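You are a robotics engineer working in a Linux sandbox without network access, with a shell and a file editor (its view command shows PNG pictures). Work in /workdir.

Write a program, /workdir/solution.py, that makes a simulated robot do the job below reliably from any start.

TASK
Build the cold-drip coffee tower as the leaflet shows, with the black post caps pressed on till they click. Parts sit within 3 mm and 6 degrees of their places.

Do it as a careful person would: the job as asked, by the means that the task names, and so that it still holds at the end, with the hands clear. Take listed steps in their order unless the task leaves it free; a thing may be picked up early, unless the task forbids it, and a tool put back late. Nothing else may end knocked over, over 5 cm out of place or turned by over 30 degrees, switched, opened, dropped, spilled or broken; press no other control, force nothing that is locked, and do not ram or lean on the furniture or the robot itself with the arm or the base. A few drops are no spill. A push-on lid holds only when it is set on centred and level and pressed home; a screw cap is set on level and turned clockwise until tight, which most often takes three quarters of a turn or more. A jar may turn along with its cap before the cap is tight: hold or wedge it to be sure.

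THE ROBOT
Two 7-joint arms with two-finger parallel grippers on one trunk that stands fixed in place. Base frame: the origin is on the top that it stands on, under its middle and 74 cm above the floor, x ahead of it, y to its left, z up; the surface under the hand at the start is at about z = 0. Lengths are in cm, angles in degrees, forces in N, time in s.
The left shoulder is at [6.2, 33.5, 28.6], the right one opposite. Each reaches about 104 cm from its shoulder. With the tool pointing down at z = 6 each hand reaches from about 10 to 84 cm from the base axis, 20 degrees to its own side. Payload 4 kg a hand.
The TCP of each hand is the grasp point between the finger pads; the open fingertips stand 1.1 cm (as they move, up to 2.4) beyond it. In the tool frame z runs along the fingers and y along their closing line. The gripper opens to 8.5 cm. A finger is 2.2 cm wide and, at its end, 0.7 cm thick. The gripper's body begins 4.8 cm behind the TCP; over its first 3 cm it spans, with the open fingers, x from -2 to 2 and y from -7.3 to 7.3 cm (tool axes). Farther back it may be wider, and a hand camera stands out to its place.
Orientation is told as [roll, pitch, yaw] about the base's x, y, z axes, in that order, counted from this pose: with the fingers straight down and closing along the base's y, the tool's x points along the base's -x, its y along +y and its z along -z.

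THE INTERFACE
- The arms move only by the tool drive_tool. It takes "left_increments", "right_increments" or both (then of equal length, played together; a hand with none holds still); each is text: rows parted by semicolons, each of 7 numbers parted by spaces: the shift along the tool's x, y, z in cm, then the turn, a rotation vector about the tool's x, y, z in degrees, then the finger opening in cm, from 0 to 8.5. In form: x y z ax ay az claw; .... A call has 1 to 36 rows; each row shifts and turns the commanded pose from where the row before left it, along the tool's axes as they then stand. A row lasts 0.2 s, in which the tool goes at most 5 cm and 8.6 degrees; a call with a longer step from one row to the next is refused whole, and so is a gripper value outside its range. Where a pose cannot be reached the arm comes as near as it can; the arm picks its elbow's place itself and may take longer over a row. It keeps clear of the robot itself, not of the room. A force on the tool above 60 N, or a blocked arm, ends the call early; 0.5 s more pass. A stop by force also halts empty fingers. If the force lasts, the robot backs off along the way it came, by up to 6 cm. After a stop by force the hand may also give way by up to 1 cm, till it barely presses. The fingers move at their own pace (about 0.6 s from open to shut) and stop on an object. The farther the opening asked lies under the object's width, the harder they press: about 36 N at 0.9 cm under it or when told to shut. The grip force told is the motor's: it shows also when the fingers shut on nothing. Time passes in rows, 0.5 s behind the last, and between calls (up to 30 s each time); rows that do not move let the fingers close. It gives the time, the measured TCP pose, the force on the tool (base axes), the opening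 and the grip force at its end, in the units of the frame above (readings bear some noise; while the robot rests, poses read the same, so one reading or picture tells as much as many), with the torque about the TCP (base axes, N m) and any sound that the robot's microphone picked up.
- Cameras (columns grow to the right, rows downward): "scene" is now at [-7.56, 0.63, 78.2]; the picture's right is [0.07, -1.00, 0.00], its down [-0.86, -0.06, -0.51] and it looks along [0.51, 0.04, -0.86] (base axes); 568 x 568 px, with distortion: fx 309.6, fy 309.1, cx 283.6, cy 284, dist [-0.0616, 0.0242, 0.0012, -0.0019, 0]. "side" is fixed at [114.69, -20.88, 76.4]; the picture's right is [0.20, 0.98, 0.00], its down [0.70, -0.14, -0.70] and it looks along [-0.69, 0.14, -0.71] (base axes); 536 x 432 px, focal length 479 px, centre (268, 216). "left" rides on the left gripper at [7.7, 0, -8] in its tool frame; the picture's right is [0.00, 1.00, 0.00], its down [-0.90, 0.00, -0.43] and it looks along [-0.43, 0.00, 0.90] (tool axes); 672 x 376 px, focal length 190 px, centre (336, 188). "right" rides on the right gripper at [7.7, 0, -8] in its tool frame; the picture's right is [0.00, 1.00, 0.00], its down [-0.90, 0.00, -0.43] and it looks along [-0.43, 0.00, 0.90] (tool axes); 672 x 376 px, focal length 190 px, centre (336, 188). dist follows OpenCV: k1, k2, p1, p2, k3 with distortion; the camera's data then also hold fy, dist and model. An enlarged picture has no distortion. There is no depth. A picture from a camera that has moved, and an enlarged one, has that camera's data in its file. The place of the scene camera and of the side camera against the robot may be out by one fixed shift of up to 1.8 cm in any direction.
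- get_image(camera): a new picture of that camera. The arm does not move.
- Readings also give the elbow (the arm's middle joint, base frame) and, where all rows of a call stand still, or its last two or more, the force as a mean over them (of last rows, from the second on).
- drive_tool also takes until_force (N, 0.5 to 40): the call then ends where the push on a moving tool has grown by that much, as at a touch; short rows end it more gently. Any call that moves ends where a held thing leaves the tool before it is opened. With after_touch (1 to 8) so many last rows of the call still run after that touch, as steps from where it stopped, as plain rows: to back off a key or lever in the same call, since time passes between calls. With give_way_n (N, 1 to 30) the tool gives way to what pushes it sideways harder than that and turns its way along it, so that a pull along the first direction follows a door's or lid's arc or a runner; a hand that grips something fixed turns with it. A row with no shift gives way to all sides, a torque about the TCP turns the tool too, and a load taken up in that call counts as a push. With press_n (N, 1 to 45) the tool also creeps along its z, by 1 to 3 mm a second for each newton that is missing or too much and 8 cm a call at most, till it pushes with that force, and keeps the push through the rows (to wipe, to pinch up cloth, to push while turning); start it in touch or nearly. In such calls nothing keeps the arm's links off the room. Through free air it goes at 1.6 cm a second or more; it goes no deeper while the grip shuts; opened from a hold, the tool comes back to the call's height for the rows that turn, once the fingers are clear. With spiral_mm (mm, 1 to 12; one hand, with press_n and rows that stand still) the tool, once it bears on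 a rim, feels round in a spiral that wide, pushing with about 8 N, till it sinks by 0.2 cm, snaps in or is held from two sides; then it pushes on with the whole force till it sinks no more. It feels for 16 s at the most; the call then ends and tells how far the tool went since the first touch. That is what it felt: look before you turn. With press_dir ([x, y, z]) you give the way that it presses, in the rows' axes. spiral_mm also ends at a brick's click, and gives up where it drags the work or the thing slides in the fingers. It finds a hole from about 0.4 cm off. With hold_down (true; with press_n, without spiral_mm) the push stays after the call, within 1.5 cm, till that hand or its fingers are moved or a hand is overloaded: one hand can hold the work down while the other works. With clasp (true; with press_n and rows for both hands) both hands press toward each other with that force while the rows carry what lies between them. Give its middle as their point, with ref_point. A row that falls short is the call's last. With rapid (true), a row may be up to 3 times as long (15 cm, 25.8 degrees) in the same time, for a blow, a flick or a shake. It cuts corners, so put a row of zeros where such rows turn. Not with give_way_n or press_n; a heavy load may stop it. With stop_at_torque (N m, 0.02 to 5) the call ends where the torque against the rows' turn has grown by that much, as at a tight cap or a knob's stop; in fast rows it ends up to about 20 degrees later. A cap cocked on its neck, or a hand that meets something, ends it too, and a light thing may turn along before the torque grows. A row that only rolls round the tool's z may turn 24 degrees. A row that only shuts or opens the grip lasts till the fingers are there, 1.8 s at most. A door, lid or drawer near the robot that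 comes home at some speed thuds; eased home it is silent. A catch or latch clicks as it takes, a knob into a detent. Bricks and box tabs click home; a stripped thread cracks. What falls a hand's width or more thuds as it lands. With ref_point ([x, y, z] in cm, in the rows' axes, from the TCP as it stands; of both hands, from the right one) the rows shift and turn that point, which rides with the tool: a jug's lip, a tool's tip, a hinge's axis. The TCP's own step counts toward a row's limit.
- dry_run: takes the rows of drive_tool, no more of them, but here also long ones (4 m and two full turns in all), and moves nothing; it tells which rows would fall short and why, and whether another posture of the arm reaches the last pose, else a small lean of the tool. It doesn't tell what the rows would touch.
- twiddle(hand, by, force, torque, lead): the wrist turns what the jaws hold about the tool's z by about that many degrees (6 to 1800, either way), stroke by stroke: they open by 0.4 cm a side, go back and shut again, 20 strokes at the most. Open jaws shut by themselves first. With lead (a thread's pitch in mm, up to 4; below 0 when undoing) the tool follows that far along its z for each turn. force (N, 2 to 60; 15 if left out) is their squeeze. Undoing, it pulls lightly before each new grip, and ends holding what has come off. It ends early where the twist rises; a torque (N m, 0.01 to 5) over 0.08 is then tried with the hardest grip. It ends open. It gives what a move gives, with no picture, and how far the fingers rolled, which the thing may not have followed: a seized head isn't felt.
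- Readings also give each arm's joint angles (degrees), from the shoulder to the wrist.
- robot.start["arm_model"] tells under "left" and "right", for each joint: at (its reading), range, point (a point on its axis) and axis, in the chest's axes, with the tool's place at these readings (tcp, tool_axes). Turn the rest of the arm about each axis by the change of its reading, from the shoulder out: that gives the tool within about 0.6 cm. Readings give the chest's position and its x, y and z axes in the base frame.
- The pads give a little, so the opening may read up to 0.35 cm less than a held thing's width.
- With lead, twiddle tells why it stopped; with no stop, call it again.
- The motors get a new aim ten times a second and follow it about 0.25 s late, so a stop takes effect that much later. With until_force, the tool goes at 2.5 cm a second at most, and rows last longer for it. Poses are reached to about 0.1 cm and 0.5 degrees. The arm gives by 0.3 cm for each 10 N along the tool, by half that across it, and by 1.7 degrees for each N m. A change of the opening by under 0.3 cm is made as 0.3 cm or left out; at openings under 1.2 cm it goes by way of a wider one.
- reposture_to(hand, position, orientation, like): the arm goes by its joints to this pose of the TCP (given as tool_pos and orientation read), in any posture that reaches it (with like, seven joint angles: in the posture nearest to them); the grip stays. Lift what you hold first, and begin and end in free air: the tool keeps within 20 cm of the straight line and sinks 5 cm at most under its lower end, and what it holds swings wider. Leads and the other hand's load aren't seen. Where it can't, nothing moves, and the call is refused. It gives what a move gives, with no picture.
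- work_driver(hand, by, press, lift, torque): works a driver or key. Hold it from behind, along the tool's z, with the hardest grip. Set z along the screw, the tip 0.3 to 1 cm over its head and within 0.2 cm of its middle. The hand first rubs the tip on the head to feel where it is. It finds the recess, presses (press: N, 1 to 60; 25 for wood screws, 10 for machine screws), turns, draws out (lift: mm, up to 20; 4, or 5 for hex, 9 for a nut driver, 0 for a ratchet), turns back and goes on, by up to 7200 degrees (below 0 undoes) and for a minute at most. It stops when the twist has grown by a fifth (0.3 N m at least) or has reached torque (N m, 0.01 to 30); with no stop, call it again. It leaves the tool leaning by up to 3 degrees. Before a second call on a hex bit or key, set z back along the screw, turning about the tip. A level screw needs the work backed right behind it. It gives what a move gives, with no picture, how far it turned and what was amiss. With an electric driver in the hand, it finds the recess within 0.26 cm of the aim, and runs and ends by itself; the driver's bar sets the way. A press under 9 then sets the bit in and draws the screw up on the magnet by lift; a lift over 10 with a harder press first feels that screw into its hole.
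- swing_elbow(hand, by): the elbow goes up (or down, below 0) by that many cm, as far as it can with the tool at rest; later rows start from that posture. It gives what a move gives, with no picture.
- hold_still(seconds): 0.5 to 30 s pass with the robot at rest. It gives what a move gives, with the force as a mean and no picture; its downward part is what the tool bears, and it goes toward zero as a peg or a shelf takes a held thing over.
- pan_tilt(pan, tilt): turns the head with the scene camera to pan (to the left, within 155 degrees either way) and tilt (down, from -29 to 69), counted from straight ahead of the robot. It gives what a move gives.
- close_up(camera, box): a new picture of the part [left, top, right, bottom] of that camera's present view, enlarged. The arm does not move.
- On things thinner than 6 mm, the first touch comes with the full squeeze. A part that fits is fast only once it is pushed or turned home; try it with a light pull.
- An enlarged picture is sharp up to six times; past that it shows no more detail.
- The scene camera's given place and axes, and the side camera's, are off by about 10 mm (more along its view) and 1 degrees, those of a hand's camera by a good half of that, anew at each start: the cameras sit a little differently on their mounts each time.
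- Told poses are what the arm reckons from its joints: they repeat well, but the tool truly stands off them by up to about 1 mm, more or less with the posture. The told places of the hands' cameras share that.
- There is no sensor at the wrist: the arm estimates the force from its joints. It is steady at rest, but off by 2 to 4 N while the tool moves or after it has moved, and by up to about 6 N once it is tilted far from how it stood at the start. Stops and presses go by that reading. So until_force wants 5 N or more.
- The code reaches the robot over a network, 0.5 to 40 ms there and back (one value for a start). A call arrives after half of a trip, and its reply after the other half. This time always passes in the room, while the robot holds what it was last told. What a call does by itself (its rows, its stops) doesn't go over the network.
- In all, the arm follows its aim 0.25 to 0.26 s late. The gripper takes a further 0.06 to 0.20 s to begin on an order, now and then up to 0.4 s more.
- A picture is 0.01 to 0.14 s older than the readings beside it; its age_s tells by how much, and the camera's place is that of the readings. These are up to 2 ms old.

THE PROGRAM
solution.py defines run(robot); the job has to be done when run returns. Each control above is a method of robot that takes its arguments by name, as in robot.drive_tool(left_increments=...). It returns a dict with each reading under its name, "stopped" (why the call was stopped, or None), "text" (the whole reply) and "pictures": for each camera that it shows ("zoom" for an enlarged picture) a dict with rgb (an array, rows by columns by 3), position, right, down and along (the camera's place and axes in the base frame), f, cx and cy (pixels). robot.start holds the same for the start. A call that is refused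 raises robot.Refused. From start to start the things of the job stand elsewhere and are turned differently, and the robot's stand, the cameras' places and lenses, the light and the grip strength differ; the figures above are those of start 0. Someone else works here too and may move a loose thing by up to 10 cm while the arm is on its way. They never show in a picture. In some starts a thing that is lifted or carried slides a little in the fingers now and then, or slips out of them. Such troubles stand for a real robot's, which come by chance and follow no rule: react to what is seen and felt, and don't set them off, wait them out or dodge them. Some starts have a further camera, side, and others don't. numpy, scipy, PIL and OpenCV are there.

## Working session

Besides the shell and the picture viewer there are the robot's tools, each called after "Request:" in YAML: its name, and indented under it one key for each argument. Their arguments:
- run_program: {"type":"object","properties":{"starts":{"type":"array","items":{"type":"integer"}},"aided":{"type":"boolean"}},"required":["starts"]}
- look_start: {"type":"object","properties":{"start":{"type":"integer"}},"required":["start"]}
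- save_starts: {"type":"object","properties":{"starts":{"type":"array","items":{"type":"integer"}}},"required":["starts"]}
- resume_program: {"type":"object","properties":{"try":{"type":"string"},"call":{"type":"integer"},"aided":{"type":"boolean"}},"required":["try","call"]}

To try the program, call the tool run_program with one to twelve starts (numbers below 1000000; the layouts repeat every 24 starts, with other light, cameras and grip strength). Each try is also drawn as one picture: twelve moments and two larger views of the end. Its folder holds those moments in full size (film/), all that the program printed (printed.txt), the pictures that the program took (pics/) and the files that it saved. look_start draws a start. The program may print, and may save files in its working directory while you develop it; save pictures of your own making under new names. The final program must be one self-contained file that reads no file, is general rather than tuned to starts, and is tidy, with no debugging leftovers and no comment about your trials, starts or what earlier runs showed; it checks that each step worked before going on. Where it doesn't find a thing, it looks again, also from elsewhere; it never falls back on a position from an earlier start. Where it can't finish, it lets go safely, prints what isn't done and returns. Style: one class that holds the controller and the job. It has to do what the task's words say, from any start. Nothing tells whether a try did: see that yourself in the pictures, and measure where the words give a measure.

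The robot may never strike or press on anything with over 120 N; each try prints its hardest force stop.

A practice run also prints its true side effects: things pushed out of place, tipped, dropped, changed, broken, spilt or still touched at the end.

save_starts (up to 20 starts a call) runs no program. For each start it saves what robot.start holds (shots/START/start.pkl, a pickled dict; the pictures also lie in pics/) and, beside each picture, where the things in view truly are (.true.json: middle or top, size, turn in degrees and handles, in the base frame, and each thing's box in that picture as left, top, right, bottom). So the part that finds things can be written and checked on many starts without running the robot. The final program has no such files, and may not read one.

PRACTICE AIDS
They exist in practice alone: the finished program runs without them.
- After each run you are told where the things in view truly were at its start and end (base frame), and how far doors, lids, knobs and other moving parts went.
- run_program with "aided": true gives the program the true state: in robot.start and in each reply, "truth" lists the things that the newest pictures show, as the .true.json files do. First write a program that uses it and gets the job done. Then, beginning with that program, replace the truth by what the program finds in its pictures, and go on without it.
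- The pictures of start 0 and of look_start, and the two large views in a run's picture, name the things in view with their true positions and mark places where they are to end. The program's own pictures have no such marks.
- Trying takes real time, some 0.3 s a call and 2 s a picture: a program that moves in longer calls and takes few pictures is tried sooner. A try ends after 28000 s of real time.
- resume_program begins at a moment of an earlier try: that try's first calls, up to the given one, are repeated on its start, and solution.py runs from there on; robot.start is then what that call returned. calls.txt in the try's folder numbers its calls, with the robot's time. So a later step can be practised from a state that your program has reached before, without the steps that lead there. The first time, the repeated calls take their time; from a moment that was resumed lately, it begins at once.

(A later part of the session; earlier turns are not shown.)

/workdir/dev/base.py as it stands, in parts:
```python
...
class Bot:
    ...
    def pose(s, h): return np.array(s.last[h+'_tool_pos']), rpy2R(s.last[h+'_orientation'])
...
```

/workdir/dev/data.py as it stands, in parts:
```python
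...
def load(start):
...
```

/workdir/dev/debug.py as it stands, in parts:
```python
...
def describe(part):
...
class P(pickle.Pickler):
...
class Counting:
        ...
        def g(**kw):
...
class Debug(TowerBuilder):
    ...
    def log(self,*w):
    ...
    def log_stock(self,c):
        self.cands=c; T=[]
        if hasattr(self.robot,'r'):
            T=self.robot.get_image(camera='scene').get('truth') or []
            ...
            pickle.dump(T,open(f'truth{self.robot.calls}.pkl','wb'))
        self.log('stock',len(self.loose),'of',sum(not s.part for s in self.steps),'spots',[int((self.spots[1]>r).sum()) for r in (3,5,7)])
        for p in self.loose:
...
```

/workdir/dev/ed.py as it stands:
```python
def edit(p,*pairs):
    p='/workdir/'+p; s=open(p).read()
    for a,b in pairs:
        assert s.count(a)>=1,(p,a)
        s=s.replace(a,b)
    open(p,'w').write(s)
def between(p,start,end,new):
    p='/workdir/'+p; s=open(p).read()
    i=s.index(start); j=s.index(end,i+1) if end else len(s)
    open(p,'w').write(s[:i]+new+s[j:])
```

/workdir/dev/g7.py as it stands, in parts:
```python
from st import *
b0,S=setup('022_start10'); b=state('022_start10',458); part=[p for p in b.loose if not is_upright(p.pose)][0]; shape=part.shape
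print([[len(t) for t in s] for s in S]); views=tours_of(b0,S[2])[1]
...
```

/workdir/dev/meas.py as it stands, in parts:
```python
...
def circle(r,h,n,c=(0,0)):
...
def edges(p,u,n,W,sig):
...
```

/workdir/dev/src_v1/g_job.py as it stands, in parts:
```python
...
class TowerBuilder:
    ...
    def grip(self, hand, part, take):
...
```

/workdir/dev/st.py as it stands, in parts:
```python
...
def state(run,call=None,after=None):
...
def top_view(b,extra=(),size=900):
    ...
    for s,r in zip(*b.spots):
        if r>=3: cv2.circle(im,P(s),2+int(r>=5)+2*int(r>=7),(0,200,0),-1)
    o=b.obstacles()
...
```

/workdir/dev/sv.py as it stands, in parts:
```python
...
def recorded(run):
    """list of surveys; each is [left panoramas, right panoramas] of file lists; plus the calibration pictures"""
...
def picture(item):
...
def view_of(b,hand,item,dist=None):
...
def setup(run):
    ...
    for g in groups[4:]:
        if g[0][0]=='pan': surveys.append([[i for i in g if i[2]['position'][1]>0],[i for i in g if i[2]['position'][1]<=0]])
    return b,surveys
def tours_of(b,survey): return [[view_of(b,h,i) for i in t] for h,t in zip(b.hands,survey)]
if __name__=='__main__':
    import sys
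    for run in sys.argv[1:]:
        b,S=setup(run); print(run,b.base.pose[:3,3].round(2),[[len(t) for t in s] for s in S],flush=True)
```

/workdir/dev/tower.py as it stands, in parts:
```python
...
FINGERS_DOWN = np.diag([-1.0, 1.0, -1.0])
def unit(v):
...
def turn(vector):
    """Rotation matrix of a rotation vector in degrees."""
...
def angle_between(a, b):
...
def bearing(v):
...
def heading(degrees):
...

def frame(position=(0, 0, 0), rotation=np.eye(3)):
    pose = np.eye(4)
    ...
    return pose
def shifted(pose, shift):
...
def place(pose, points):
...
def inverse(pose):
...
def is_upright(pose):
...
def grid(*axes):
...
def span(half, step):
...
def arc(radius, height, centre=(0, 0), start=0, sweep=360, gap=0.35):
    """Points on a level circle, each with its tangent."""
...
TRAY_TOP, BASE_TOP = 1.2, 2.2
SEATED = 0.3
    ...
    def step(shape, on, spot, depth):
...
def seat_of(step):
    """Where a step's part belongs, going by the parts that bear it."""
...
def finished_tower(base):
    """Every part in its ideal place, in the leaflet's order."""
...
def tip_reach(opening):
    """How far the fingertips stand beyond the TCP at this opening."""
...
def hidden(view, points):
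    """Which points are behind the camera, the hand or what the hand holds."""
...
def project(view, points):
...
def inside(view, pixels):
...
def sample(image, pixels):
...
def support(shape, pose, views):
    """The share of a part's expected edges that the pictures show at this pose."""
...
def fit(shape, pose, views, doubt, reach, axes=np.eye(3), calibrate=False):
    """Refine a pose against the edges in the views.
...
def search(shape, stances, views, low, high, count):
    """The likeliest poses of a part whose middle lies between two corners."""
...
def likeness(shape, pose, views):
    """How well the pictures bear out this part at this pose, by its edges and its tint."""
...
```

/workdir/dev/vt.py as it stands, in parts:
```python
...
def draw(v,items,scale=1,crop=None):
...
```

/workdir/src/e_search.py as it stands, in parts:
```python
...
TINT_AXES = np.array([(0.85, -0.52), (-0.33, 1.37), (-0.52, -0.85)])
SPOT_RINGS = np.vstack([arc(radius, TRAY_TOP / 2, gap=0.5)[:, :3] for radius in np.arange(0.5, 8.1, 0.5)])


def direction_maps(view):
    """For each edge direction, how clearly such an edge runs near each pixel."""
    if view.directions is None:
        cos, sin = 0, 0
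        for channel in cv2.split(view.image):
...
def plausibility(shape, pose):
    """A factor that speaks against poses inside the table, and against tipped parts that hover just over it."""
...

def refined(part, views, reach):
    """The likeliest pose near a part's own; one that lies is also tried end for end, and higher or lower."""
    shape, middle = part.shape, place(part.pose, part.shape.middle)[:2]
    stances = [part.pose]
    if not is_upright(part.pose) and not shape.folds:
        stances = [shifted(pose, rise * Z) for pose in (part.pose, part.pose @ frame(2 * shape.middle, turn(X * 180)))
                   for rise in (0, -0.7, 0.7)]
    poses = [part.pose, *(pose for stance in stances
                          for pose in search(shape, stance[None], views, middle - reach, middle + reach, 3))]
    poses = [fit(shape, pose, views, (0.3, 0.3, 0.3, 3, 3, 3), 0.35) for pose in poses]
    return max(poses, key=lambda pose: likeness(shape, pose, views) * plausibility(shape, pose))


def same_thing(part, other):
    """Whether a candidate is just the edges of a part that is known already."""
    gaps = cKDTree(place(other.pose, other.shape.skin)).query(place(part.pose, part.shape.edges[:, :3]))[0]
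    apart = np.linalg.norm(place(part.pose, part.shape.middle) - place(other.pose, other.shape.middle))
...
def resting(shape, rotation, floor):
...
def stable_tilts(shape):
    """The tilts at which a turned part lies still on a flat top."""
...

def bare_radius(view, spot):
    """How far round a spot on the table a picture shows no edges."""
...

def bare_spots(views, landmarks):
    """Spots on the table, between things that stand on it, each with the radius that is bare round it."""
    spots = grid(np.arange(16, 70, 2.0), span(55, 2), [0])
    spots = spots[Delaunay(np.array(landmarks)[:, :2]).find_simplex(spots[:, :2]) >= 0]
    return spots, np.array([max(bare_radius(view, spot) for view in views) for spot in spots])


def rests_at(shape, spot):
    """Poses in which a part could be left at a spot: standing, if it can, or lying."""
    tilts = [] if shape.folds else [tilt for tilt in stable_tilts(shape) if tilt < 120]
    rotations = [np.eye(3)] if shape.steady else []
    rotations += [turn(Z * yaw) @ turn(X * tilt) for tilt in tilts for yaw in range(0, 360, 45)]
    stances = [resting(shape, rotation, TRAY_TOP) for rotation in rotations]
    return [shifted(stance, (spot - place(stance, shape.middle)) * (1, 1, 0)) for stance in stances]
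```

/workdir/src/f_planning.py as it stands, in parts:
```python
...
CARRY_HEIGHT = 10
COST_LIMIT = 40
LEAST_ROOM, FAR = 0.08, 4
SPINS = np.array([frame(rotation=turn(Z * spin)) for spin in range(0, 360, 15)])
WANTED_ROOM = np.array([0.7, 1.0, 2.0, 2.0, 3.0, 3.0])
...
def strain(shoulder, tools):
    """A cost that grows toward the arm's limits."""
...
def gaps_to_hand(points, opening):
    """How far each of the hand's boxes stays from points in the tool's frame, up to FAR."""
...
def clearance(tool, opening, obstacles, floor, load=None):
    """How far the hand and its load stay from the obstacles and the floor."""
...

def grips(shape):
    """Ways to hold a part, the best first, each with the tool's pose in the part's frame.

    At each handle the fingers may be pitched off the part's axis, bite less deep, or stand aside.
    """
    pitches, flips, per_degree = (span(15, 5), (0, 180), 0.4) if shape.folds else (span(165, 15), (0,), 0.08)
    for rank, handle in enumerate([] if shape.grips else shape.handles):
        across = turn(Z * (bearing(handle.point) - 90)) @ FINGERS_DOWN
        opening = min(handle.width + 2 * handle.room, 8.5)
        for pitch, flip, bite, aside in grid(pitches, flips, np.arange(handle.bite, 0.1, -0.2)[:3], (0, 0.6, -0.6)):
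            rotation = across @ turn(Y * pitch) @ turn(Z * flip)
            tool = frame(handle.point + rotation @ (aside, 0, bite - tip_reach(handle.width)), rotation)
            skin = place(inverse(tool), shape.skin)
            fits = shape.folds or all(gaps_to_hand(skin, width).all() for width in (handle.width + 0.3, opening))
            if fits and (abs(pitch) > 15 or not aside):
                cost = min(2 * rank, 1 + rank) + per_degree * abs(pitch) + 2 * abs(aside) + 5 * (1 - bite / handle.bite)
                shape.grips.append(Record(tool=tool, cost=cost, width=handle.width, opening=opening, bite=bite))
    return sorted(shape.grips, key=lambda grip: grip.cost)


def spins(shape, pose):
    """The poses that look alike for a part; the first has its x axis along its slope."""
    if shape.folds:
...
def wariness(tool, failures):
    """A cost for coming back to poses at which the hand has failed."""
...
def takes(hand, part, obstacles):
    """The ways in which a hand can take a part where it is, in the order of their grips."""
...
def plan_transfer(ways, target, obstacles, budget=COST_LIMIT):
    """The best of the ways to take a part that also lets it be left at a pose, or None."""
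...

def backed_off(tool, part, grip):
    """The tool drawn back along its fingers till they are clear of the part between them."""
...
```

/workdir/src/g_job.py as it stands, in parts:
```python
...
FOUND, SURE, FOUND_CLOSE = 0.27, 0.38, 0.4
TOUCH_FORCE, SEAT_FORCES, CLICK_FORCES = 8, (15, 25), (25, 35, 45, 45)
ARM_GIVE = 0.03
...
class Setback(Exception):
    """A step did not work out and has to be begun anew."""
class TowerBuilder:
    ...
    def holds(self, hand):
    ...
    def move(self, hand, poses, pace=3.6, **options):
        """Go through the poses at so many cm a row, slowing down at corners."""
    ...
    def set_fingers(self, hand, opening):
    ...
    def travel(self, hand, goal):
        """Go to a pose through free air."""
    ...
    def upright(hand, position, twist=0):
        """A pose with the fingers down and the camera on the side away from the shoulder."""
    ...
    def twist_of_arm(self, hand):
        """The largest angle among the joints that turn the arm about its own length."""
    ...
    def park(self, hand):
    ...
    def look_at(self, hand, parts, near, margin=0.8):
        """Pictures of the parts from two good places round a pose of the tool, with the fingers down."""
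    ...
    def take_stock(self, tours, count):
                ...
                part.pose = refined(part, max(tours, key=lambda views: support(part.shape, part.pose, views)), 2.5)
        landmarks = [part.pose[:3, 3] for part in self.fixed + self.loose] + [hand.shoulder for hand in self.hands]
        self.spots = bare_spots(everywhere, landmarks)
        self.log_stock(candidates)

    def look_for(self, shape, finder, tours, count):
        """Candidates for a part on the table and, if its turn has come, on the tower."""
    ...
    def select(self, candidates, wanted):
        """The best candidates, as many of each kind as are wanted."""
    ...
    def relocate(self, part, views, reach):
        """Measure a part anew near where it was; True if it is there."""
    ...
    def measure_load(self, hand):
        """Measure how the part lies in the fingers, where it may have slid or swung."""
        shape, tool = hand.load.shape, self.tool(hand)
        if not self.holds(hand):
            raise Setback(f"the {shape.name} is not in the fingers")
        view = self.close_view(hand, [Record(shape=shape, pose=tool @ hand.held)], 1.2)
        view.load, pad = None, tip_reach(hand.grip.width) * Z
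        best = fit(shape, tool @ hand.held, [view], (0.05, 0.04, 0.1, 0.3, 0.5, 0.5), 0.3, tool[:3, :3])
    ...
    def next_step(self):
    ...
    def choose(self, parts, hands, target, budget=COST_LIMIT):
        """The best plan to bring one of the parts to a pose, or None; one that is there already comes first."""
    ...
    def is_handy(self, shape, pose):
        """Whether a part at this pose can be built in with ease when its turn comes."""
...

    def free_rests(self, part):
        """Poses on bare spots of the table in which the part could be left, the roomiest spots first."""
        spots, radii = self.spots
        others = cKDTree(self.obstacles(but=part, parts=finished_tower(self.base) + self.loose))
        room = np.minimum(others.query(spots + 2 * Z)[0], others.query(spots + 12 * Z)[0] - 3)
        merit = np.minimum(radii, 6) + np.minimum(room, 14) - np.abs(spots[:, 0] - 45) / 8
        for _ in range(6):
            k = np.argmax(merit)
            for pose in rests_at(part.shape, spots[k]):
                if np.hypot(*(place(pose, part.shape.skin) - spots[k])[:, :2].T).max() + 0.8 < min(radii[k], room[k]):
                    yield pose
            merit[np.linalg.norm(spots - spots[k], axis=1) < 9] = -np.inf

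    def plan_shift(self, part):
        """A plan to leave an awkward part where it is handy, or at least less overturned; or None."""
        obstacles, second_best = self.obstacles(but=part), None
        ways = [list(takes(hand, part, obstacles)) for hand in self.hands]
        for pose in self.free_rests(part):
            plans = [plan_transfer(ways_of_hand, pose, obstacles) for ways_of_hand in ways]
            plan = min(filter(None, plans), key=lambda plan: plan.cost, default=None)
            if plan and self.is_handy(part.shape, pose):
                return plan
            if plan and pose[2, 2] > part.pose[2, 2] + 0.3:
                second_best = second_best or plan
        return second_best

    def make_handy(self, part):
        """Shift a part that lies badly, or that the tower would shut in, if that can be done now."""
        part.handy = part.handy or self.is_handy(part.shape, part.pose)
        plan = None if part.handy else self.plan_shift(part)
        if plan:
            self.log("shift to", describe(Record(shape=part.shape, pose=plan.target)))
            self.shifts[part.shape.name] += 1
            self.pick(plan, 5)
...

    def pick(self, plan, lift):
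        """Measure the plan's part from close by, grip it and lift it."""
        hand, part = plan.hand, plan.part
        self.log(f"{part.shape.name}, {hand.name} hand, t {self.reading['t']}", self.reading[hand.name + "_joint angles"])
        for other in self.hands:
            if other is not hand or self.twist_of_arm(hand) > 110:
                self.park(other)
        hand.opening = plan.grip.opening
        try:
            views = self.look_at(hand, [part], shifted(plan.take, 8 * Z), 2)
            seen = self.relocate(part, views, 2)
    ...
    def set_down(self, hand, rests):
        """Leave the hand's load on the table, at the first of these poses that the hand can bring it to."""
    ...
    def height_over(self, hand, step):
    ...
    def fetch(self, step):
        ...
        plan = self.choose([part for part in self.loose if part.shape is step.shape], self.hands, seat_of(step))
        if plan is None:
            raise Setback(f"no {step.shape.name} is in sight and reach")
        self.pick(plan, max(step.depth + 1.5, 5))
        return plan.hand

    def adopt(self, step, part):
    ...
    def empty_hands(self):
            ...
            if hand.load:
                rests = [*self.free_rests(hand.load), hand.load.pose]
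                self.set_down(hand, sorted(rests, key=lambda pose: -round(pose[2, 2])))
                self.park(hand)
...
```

```bash
cd /workdir/dev; cat > g8.py <<'E'
from st import *
b=state('022_start10',522); part=[p for p in b.loose if not is_upright(p.pose)][0]; shape=part.shape; print(describe(part))
items=recorded('022_start10'); ref=[cv2.imread(f)[...,::-1] for f in sorted(glob.glob('/workdir/runs/022_start10/dbg/1[01][09]_near_brasspost.jpg'))[-2:]]
ones=[i for i in items if i[0]=='one' and abs(i[2]['position'][1]+31)<20 and i[2]['position'][2]<30]
views=[view_of(b,b.hands[0],min(ones,key=lambda i:np.abs(picture(i).astype(int)[:370]-r[:370]).mean() if picture(i).shape[1]==672 else 999),18) for r in ref]
fl=part.pose@frame(2*shape.middle,turn(X*180))
for name,p0,sls in (('own',part.pose,[0]),('flip',fl,span(2.4,.6)[4:])):
  for sl in sls:
    q=fit(shape,p0@frame(Z*sl),views,(.3,.3,.3,3,3,3),.35); print(name,round(sl,1),describe(Record(shape=shape,pose=q)),f'{likeness(shape,q,views):.2f} {support(shape,q,views):.2f}')
m=place(part.pose,shape.middle)[:2]
for q in search(shape,fl[None],views,m-2,m+2,3): print(describe(Record(shape=shape,pose=q)))
E
python3 g8.py
```

```text
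brass post [ 40.41 -30.92   2.25] tilt 90.2
own 0 brass post [ 40.37 -31.02   2.2 ] tilt 90.4 0.47 0.52
flip 0.0 brass post [ 40.39 -31.03   2.21] tilt 90.0 0.30 0.36
flip 0.6 brass post [ 40.72 -31.19   2.21] tilt 90.3 0.30 0.35
flip 1.2 brass post [ 41.68 -31.66   2.22] tilt 90.0 0.46 0.48
flip 1.8 brass post [ 41.98 -31.81   2.21] tilt 89.7 0.63 0.66
flip 2.4 brass post [ 42.57 -32.09   2.22] tilt 90.0 0.50 0.55
brass post [ 42.26 -31.52   2.25] tilt 89.8
brass post [ 40.51 -30.47   2.25] tilt 89.8
brass post [ 39.81 -32.92   2.25] tilt 89.8
```

```bash
cd /workdir/dev; python3 - <<'E'
from ed import *
between('src/e_search.py','def refined','def same_thing','''def refined(part, views, reach):
    """The likeliest pose near a part's own; one that lies is also tried higher, lower, slid along and end for end."""
    def best(guesses):
        poses = [fit(shape, guess, views, (0.4, 0.4, 0.3, 3, 3, 3), 0.4) for guess in guesses]
        return max(poses, key=lambda pose: likeness(shape, pose, views) * plausibility(shape, pose))

    shape, middle = part.shape, place(part.pose, part.shape.middle)[:2]
    pose = best([part.pose, *search(shape, part.pose[None], views, middle - reach, middle + reach, 3)])
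    for _ in range(0 if is_upright(pose) or shape.folds else 2):
        pose = best(shifted(pose, rise * Z) for rise in span(1.2, 0.6))
        pose = best(way_round @ frame(slide * Z) for way_round in (pose, pose @ frame(2 * shape.middle, turn(X * 180)))
                    for slide in span(min(shape.height / 3, 2.3), 0.45))
    return pose


''')
between('src/e_search.py','def bare_radius',None,'''def bare_spots(views, landmarks):
    """Spots on the table, each with the radius round it in which two of the views show no edges.

    Only what lies between things that stand on the table is taken to be table.
    """
    xs, ys = np.arange(12, 76, SPOT_CELL), span(60, SPOT_CELL)
    spots, radii = grid(xs, ys, [TRAY_TOP / 2]), []
    on_table = Delaunay(np.array(landmarks)[:, :2]).find_simplex(spots[:, :2]) >= 0
    for view in views:
        pixels = project(view, spots).clip(-1e4, 1e4)
        strength = np.dstack([sample(maps, pixels.reshape(len(xs), -1, 2)) for maps in direction_maps(view)]).max(2)
        bare = (strength < 128 + 30) & (inside(view, pixels) & ~hidden(view, spots)).reshape(strength.shape)
        _, flaws, sizes, _ = cv2.connectedComponentsWithStats(np.uint8(~bare))
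        bare |= sizes[flaws, cv2.CC_STAT_AREA] < 3
        radii.append(cv2.distanceTransform(np.uint8(bare), cv2.DIST_L2, 3).ravel() * SPOT_CELL)
    return spots * (1, 1, 0), np.sort(radii, 0)[-2] * on_table


def rests_of(shape):
    """Poses in which a part could be left with its middle over the origin: standing, if it can, or lying."""
    tilts = [] if shape.folds else [tilt for tilt in stable_tilts(shape) if tilt < 120]
    rotations = [turn(Z * yaw) for yaw in range(0, 120 if shape.folds else 1, 30) if shape.steady]
    rotations += [turn(Z * yaw) @ turn(X * tilt) for tilt in tilts for yaw in range(0, 360, 30)]
    stances = [resting(shape, rotation, TRAY_TOP) for rotation in rotations]
    return [shifted(stance, place(stance, shape.middle) * (-1, -1, 0)) for stance in stances]
''')
between('src/e_search.py','SPOT_RINGS =','\n\n\ndef direction_maps','SPOT_CELL = 0.5')
between('src/g_job.py','    def free_rests','    def make_handy','''    def free_rests(self, part):
        """Poses on bare spots of the table in which the part could be left, the roomiest first."""
        spots, radii = self.spots
        others = cKDTree(self.obstacles(but=part, parts=finished_tower(self.base) + self.loose))
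        room = np.minimum(others.query(spots + 2 * Z)[0], others.query(spots + 12 * Z)[0] - 3)
        merit = np.minimum(radii, 5) + np.minimum(room, 14) - np.abs(spots[:, 0] - 45) / 8
        nearest, found = cKDTree(spots), []
        candidates = np.flatnonzero(radii > 1.8)[::3]
        for rest in rests_of(part.shape):
            footprint = place(rest, part.shape.skin[::len(part.shape.skin) // 40 + 1]) * (1, 1, 0)
            under = nearest.query(spots[candidates, None] + footprint)[1]
            free = candidates[np.minimum(radii, room - 1)[under].min(1) > 0.9]
            for _ in range(4):
                if len(free):
                    k = free[np.argmax(merit[free])]
                    found.append((merit[k] + 6 * is_upright(rest), shifted(rest, spots[k])))
                    free = free[np.linalg.norm(spots[free] - spots[k], axis=1) > 12]
        return [pose for _, pose in sorted(found, key=lambda entry: -entry[0])]

    def plan_shift(self, part):
        """A plan to leave an awkward part where it is handy, or else less overturned or less hemmed in; or None."""
        obstacles, second_best = self.obstacles(but=part), None
        ways = [list(takes(hand, part, obstacles)) for hand in self.hands]
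        for pose in self.free_rests(part) if any(ways) else ():
            plans = [plan_transfer(ways_of_hand, pose, obstacles) for ways_of_hand in ways]
            plan = min(filter(None, plans), key=lambda plan: plan.cost, default=None)
            if plan and self.is_handy(part.shape, pose):
                return plan
            if plan and pose[2, 2] > part.pose[2, 2] + 0.3:
                second_best = second_best or plan
        return second_best

''')
edit('src/g_job.py',("or else less overturned or less hemmed in; or None","or at least less overturned; or None"),
("views = self.look_at(hand, [part], shifted(plan.take, 8 * Z), 2)","views = self.look_at(hand, [part], shifted(plan.take, 8 * Z), 2.5)"),
("""        if not self.holds(hand):
            raise Setback(f"the {step.shape.name} slipped from the fingers")
        return self.height_over(hand, step) <= SEATED
""","""        if abs(self.height_over(hand, step)) > SEATED or not self.holds(hand):
            self.measure_load(hand)
        return -2 * SEATED <= self.height_over(hand, step) <= SEATED
"""),
("""        if plan is None:
            raise Setback(f"no {step.shape.name} is in sight and reach")
""","""        if plan is None:
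            for part in [part for part in self.loose if part.shape is step.shape][:1]:
                self.drag_clear(part)
            raise Setback(f"no {step.shape.name} is in sight and reach")
"""),
("""    def pick(self, plan, lift):
""","""    def drag_clear(self, part):
        \"\"\"Drag a part that leaves the fingers no room toward the open, with the shut fingertips on top of it.\"\"\"
        obstacles = self.obstacles(but=part)
        drags = [drag for hand in self.hands if (drag := plan_drag(hand, part, obstacles, *self.spots))]
        if not drags:
            return
        hand = min(drags, key=lambda drag: drag.cost).hand
        self.clear_way(hand)
        seen = self.relocate(part, self.look_at(hand, [part], self.upright(hand, part.pose[:3, 3] + 10 * Z), 2.5), 2)
        drag = seen and plan_drag(hand, part, obstacles, *self.spots)
        if not drag:
            self.ghosts.append(Record(**vars(part)))
            return
        self.log("drag", describe(part), drag.way.round(1), f"lean {angle_between(drag.tool[:3, 2], -Z):.0f}")
        hand.failures.append(drag.tool)
        self.set_fingers(hand, 0)
        self.travel(hand, drag.tool @ frame(-3 * Z))
        self.move(hand, [shifted(drag.tool, -0.3 * Z)], 0.2, until_force=DRAG_FORCE)
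        self.move(hand, [shifted(self.tool(hand), drag.way)], 0.4,
                  press_n=DRAG_FORCE, press_dir=(-self.tool(hand)[2, :3]).tolist())
        self.move(hand, [self.tool(hand) @ frame(-4 * Z)], 1.2)

    def clear_way(self, hand):
        \"\"\"Get the other hand out of this one's way, and this one's arm untwisted.\"\"\"
        for other in self.hands:
            if other is not hand or self.twist_of_arm(hand) > 110:
                self.park(other)

    def pick(self, plan, lift):
"""),
("""        for other in self.hands:
            if other is not hand or self.twist_of_arm(hand) > 110:
                self.park(other)
        hand.opening = plan.grip.opening
""","""        self.clear_way(hand)
        hand.opening = plan.grip.opening
"""),
("""        for other in self.hands:
            self.park(other)
        self.travel(hand, self.upright(hand, place(part.pose, Z * (part.shape.height + 5))))""","""        self.clear_way(hand)
        self.travel(hand, self.upright(hand, place(part.pose, Z * (part.shape.height + 5))))"""),
("TOUCH_FORCE, SEAT_FORCES, CLICK_FORCES = 8,","TOUCH_FORCE, DRAG_FORCE, SEAT_FORCES, CLICK_FORCES = 8, 7,"),
)
between('src/f_planning.py','def grips','def spins','''def grips(shape):
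    """Ways to hold a part, the best first, each with the tool's pose in the part's frame.

    At each handle the fingers may be pitched off the part's axis, bite less deep, stand aside, or open less wide.
    """
    pitches, flips, per_degree = (span(15, 5), (0, 180), 0.4) if shape.folds else (span(165, 15), (0,), 0.08)
    for rank, handle in enumerate([] if shape.grips else shape.handles):
        across = turn(Z * (bearing(handle.point) - 90)) @ FINGERS_DOWN
        bites = np.arange(handle.bite, 0.1, -0.25)[:3]
        for pitch, flip, bite, aside, room in grid(pitches, flips, bites, (0, 0.6, -0.6), (handle.room, 0.35)):
            rotation, opening = across @ turn(Y * pitch) @ turn(Z * flip), min(handle.width + 2 * room, 8.5)
            tool = frame(handle.point + rotation @ (aside, 0, bite - tip_reach(handle.width)), rotation)
            skin = place(inverse(tool), shape.skin)
            fits = shape.folds or all(gaps_to_hand(skin, width).all() for width in (handle.width + 0.3, opening))
            if fits and (not aside or abs(pitch) > 15 and len(shape.handles) < 3):
                cost = (min(2 * rank, 1 + rank) + per_degree * abs(pitch) + 2 * abs(aside)
                        + 5 * (1 - bite / handle.bite) + 3 * (room < handle.room))
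                shape.grips.append(Record(tool=tool, cost=cost, width=handle.width, opening=opening, bite=bite))
    return sorted(shape.grips, key=lambda grip: grip.cost)


''')
edit('src/f_planning.py',("def backed_off(",'''def plan_drag(hand, part, obstacles, spots, radii):
    """Where the shut fingertips can bear on a part's top, and a way from there toward the open; or None."""
    skin, middle = place(part.pose, part.shape.skin), place(part.pose, part.shape.middle)
    top = skin[np.argmax(skin[:, 2] - 0.05 * np.linalg.norm(skin - middle, axis=1))]
    others, nearest = cKDTree(obstacles), cKDTree(spots)
    tools = np.array([frame(top, turn(heading(toward) * lean) @ turn(Z * spin) @ FINGERS_DOWN)
                      for lean, toward, spin in grid((0, 25, 50, 70), range(0, 360, 45), range(0, 360, 30))
                      if lean or not toward]) @ frame(-tip_reach(0) * Z)
    costs = strain(hand.shoulder, tools) + (angle_between(tools[:, :3, 2], -Z) / 35) ** 2
    costs += [wariness(tool, hand.failures) for tool in tools]
    best = Record(hand=hand, cost=COST_LIMIT, tool=None)
    for way in DRAG_LENGTH * unit(arc(1, 0, gap=0.5)[:, :3]):
        rooms = [others.query(skin + share * way)[0].min() for share in (0, 0.3, 0.6, 1)]
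        hemmed = 3 * (4 - min(rooms[-1], 4)) + 2 * (3 - min(radii[nearest.query(middle + way)[1]], 3))
        for k in np.argsort(costs) if min(rooms) > rooms[0] - 0.1 else ():
            tool = shifted(tools[k], 0.4 * unit(way))
            if costs[k] + hemmed >= best.cost:
                break
            path = [tool @ frame(-3 * Z), *(shifted(tool, share * way) for share in (0, 0.5, 1))]
            if all(clearance(pose, 0, obstacles, 0) > 0.15 for pose in path):
                best.cost, best.tool, best.way = costs[k] + hemmed, tool, way
    return None if best.tool is None else best


def backed_off('''),("COST_LIMIT = 40\n","COST_LIMIT = 40\nDRAG_LENGTH = 4\n"))
edit('dev/debug.py',("[int((self.spots[1]>r).sum()) for r in (3,5,7)]","[int((self.spots[1]>r).sum()/16) for r in (3,5,7)]"))
edit('dev/st.py',("        if r>=3: cv2.circle(im,P(s),2+int(r>=5)+2*int(r>=7),(0,200,0),-1)","        if r>=1: cv2.circle(im,P(s),2,(190,240,190) if r<2 else (0,200,0),-1)"))
E
cat > g6.py <<'E'
from st import *
ims=[]
for run,msg in [('022_start1','no walnut post is'),('022_start18','no walnut post is'),('022_start4','no post cap is')]:
    b=state(run,after=msg); step=b.next_step(); part=[p for p in b.loose if p.shape is step.shape][0]
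    b0,S=setup(run); k={'022_start4':4}.get(run,1); t=time.time()
    b.spots=bare_spots(sum(tours_of(b0,S[k]),[]),[p.pose[:3,3] for p in b.fixed+b.loose]+[h.shoulder for h in b.hands])
    obs=b.obstacles(but=part); t=time.time(); rests=list(b.free_rests(part)); print(run,len(rests),'rests',f'{time.time()-t:.0f}s',len(grips(part.shape)),'grips')
    t=time.time(); plan=b.plan_shift(part); print('  shift',plan and (plan.hand.name,round(plan.cost,1),describe(Record(shape=part.shape,pose=plan.target))),f'{time.time()-t:.0f}s')
    t=time.time(); plan2=b.choose([part],b.hands,seat_of(step)); print('  direct',plan2 and round(plan2.cost,1),f'{time.time()-t:.0f}s')
    for h in b.hands:
        t=time.time(); d=plan_drag(h,part,obs,*b.spots); print('  drag',h.name,d and (round(d.cost,1),d.way.round(1),round(angle_between(d.tool[:3,2],-Z))),f'{time.time()-t:.0f}s')
    ims.append(top_view(b,[(place(part.pose,part.shape.skin),(0,160,255))]+[(place(r,part.shape.skin[::9]),(90,90,90)) for r in rests]+([(place(plan.target,part.shape.skin),(255,0,255))] if plan else [])))
cv2.imwrite('/workdir/pics/m1.png',cv2.resize(np.hstack(ims),None,fx=.55,fy=.55,interpolation=cv2.INTER_AREA))
E
python3 g6.py; sed -i 's/^for q in search.*/print(describe(Record(shape=shape,pose=refined(part,views,2))))/' g8.py; python3 g8.py | tail -1
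```

```text
022_start1 48 rests 1s 616 grips
  shift ('left', np.float64(17.8), 'walnut post [38.5   7.    2.19] tilt 90.0') 3s
  direct None 2s
  drag left (np.float64(15.5), array([ 2. , -3.5,  0. ]), 25) 0s
  drag right (np.float64(15.0), array([ 2. , -3.5,  0. ]), 0) 0s
022_start18 48 rests 1s 616 grips
  shift ('right', np.float64(16.1), 'walnut post [ 60.5  -10.5    2.19] tilt 90.0') 3s
  direct 27.0 1s
  drag left (np.float64(4.3), array([ 3.9, -0.8,  0. ]), 0) 0s
  drag right (np.float64(4.8), array([ 3.9, -0.8,  0. ]), 25) 0s
022_start4 52 rests 0s 252 grips
  shift ('right', np.float64(22.6), 'post cap [43.5 20.5  2.1] tilt 90.0') 1s
  direct None 0s
  drag left (np.float64(3.1), array([ 0.4, -4. ,  0. ]), 0) 0s
  drag right (np.float64(3.2), array([ 0.4, -4. ,  0. ]), 0) 0s
brass post [ 41.98 -31.81   2.21] tilt 89.7
```

View /workdir/pics/m1.png

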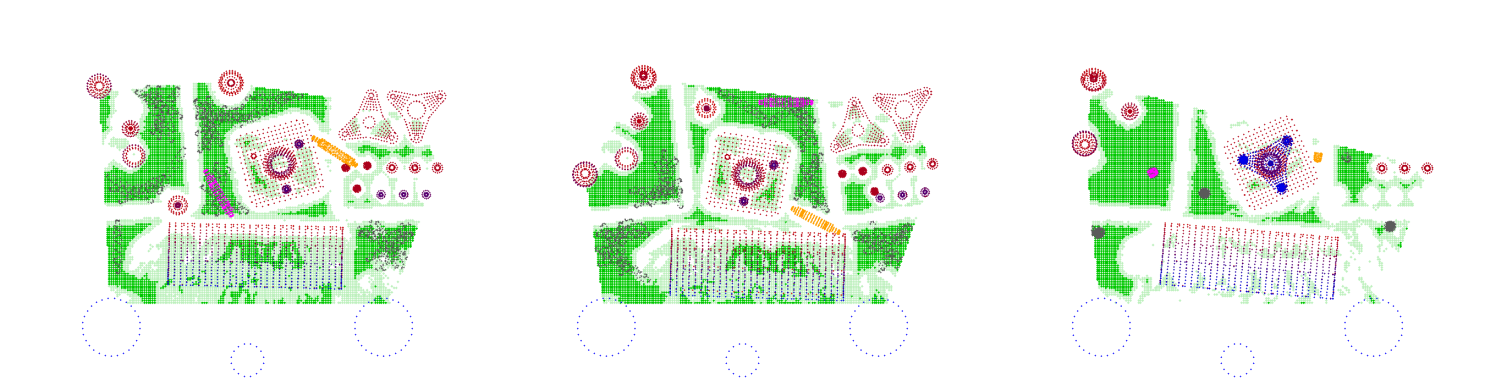

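```bash
cd /workdir/dev; python3 - <<'E'
from ed import *
between('src/g_job.py','    def free_rests','    def plan_shift','''    def free_rests(self, part):
        """Poses on bare spots of the table in which the part could be left, the roomiest first."""
        spots, radii = self.spots
        others = cKDTree(self.obstacles(but=part, parts=finished_tower(self.base) + self.loose))
        room = np.minimum(others.query(spots + 2 * Z)[0], others.query(spots + 12 * Z)[0] - 3)
        nearest, tried, found = cKDTree(spots), np.flatnonzero(radii > 1.8)[::3], []
        for rest in rests_of(part.shape):
            footprint = place(rest, part.shape.skin[::len(part.shape.skin) // 40 + 1]) * (1, 1, 0)
            margins = np.minimum(radii, room - 1)[nearest.query(spots[tried, None] + footprint)[1]].min(1)
            merit = 3 * np.minimum(margins, 3.5) + np.minimum(room[tried], 14) - np.abs(spots[tried, 0] - 45) / 8
            merit[margins < 0.9] = -np.inf
            for _ in range(4):
                if merit.max(initial=-np.inf) > -np.inf:
                    spot = spots[tried[np.argmax(merit)]]
                    found.append((merit.max() + 8 * is_upright(rest), shifted(rest, spot)))
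                    merit[np.linalg.norm(spots[tried] - spot, axis=1) < 12] = -np.inf
        return [pose for _, pose in sorted(found, key=lambda entry: -entry[0])]

''')
edit('src/g_job.py',("""        landmarks = [part.pose[:3, 3] for part in self.fixed + self.loose] + [hand.shoulder for hand in self.hands]
        self.spots = bare_spots(everywhere, landmarks)
""","""        landmarks = [part.pose[:3, 3] for part in self.fixed + (self.first_stock or self.loose)]
        self.spots = bare_spots(everywhere, landmarks + [hand.shoulder for hand in self.hands])
"""),("rests = [*self.free_rests(hand.load), hand.load.pose]\n                self.set_down(hand, sorted(rests, key=lambda pose: -round(pose[2, 2])))","self.set_down(hand, [*self.free_rests(hand.load), hand.load.pose])"))
E
cat > g9.py <<'E'
from st import *
ims=[]
for run,msg,ks in [('022_start1','no walnut post is',(5,)),('022_start4','no post cap is',(3,)),('022_start14','DROP funnel lid',(3,)),('022_start7','DROP post cap',(2,))]:
    b=state(run,after=msg); b.first_views=pickle.load(open(f'/workdir/runs/{run}/state/first.pk','rb')); b0,S=setup(run)
    for k in ks:
        T=tours_of(b0,S[k]); c=b.look_for(CAP,find_at_rest,T,24); c=b.select(c,{'post cap':6}); print(run)
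        for p in c:
            v=T[int(p.pose[1,3]<0)]; core=place(p.pose,CAP.core); m=place(p.pose,CAP.middle)
            br=[int(np.median(sample(w.image,project(w,core)[None])[0].mean(1))) for w in v if inside(w,project(w,core)).all()]
            print('  ',describe(p),f'{p.score:.2f} {p.merit:.2f}',br,[int(np.median(w.image[::9,::9])) for w in v][:2])
            ims.append(cv2.resize(draw(max(v,key=lambda w:support(CAP,p.pose,[w])),[],2,(m,3)),(150,150)))
        ims+=[ims[0]*0]*(-len(ims)%6)
cv2.imwrite('/workdir/pics/m1.png',np.vstack([np.hstack(ims[i:i+6]) for i in range(0,len(ims),6)])[...,::-1])
E
python3 g9.py
```

```text
Traceback (most recent call last):
  File "/workdir/dev/g9.py", line 6, in <module>
    T=tours_of(b0,S[k]); c=b.look_for(CAP,find_at_rest,T,24); c=b.select(c,{'post cap':6}); print(run)
                  ~^^^
IndexError: list index out of range
```

View /workdir/pics/m1.png

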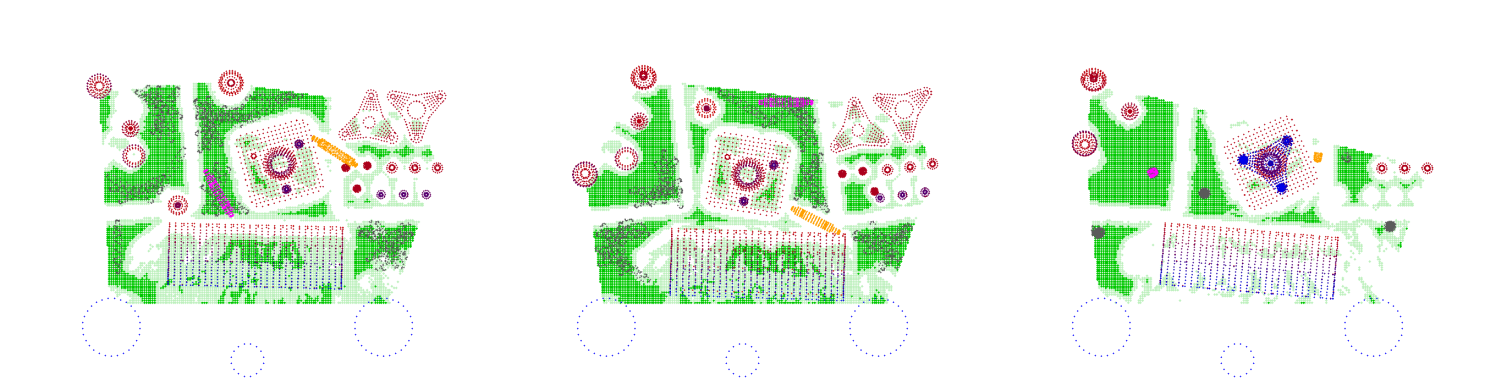

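```bash
cd /workdir/dev; python3 - <<'E'
from ed import *
edit('dev/sv.py',("""        if g[0][0]=='pan': surveys.append([[i for i in g if i[2]['position'][1]>0],[i for i in g if i[2]['position'][1]<=0]])
""","""        if g[0][0]=='pan':
            last=1
            for i in g:
                side=int(i[2]['position'][1]<=-3 or (last==1 and i[2]['position'][1]<10 and i is not g[0]))
                if last==1 and side==0: surveys.append([[],[]])
                surveys[-1][side].append(i); last=side
"""))
E
python3 g9.py
```

```text
022_start1
   post cap [ 45.12 -29.09   2.25] tilt 0.8 0.74 0.74 [30, 33, 43, 20] [103, 122]
   post cap [ 39.63 -26.59   2.25] tilt 1.7 0.73 0.73 [29, 28, 42, 24] [103, 122]
   post cap [ 44.66 -23.86   2.23] tilt 2.7 0.62 0.62 [36, 21, 41, 28] [103, 122]
   post cap [ 4.85 38.39  2.51] tilt 0.8 0.32 0.32 [108, 59] [105, 109]
   post cap [36.75 16.53  2.26] tilt 9.3 0.47 0.30 [229, 211, 204, 220] [105, 109]
   post cap [61.38 28.93  0.75] tilt 2.0 0.30 0.30 [39, 39] [105, 109]
022_start4
   post cap [ 35.86 -27.52   2.23] tilt 1.4 0.73 0.73 [35, 37, 40, 33] [101, 110]
   post cap [ 45.02 -29.02   2.24] tilt 0.5 0.71 0.71 [32, 44, 45, 32] [101, 110]
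   post cap [64.27  1.37  0.66] tilt 96.8 0.50 0.45 [39, 36] [84, 95]
   post cap [ 5.52 -9.13  2.26] tilt 1.2 0.46 0.44 [150, 67] [101, 110]
   post cap [ 47.42 -19.51   0.84] tilt 91.8 0.46 0.42 [42, 33, 43, 40] [101, 110]
   post cap [ 7.08 -1.06  2.04] tilt 2.2 0.42 0.36 [207, 201] [101, 110]
022_start14
   post cap [ 38.53 -26.83   2.2 ] tilt 1.9 0.75 0.75 [37, 30, 39, 30] [96, 108]
   post cap [ 43.83 -23.9    2.2 ] tilt 0.3 0.74 0.74 [36, 32, 43, 32] [96, 108]
   post cap [ 44.23 -28.87   2.21] tilt 1.6 0.72 0.72 [32, 33, 44, 30] [96, 108]
   post cap [ 38.49 -43.63   2.12] tilt 6.5 0.42 0.42 [92, 122, 102, 96] [96, 108]
   post cap [ 38.01 -38.27   2.02] tilt 4.6 0.38 0.38 [68, 118, 100, 91] [96, 108]
   post cap [ 44.63 -40.61   2.18] tilt 142.9 0.41 0.35 [97, 135, 140, 118] [96, 108]
022_start7
   post cap [ 34.39 -21.62   2.23] tilt 1.4 0.68 0.68 [44, 35, 42, 45] [101, 107]
   post cap [ 37.36 -23.87   2.23] tilt 1.8 0.68 0.68 [44, 30, 40, 44] [101, 107]
   post cap [ 40.79 -27.02   2.02] tilt 93.2 0.57 0.51 [36, 35, 46, 46] [101, 107]
   post cap [ 32.68 -27.54   0.67] tilt 152.2 0.47 0.42 [77, 45, 74, 92] [101, 107]
   post cap [ 32.98 -32.98   2.15] tilt 5.7 0.32 0.32 [23, 108, 88, 85] [101, 107]
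   post cap [ 8.31 19.05  1.93] tilt 8.8 0.39 0.32 [36, 179] [91, 97]
```

View /workdir/pics/m1.png

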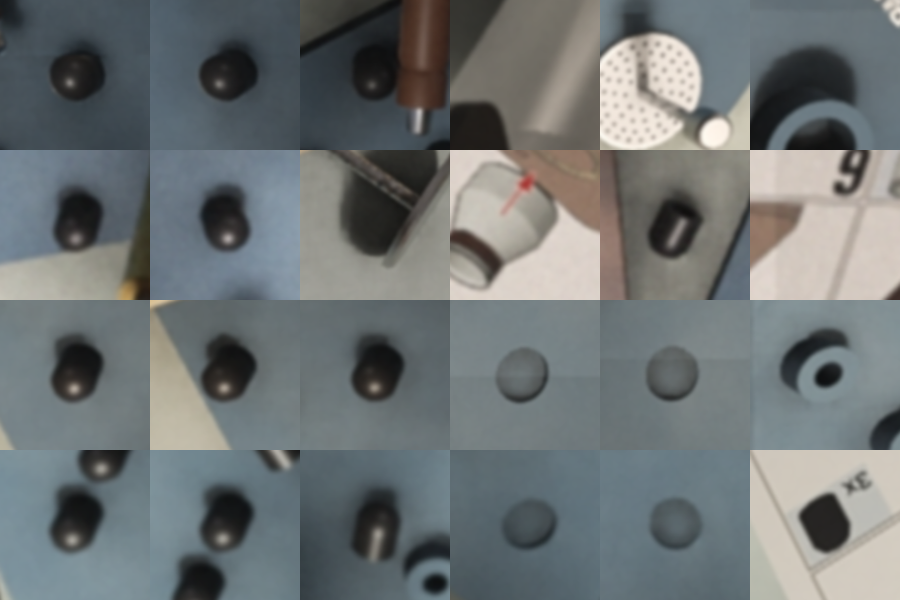

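```bash
cd /workdir; ls; ls dev src; wc -l src/*; cat dev/drops.json; cat solution.py
```

```text
all_truth.txt
dev
mont.py
pics
runs
shots
solution.py
src
start0
dev:
__pycache__
base.py
build.py
cal.pkl
cal17_left.npy
cal17_right.npy
collect.py
data.py
debug.py
drops.json
ed.py
g1.py
g2.py
g3.py
g4.py
g5.py
g6.py
g7.py
g8.py
g9.py
held.py
inst.pkl
m.py
m_base.py
m_prof.py
meas.py
mem.py
mkinst.py
rect.py
resume.txt
sheet.py
show.sh
solution_v2.py
spots.py
src_v1
src_v2
st.py
strip.py
stub.sh
sv.py
t1.py
t2.py
t3.py
t4.py
t5.py
t6.py
t7.py
t8.py
t9.py
tower.py
tp.py
tp2.py
tp3.py
truth.py
ts.py
ts2.py
vt.py

src:
a_head.py
b_geom.py
c_shapes.py
d_vision.py
e_search.py
f_planning.py
g_job.py
   16 src/a_head.py
  105 src/b_geom.py
  192 src/c_shapes.py
  187 src/d_vision.py
  221 src/e_search.py
  215 src/f_planning.py
  787 src/g_job.py
 1723 total
{"rows":28,"most":1,"carafe":0.25,"walnut post":0.2,"walnut shelf":0.2,"brewing cup":0.35,"steel filter":0.35,"brass post":0.25,"maple shelf":0.2,"post cap":0.25,"brass dripper":0.45,"water funnel":0.45,"funnel lid":0.45}
import sys; sys.path.insert(0,'/workdir/dev')
from debug import run
```

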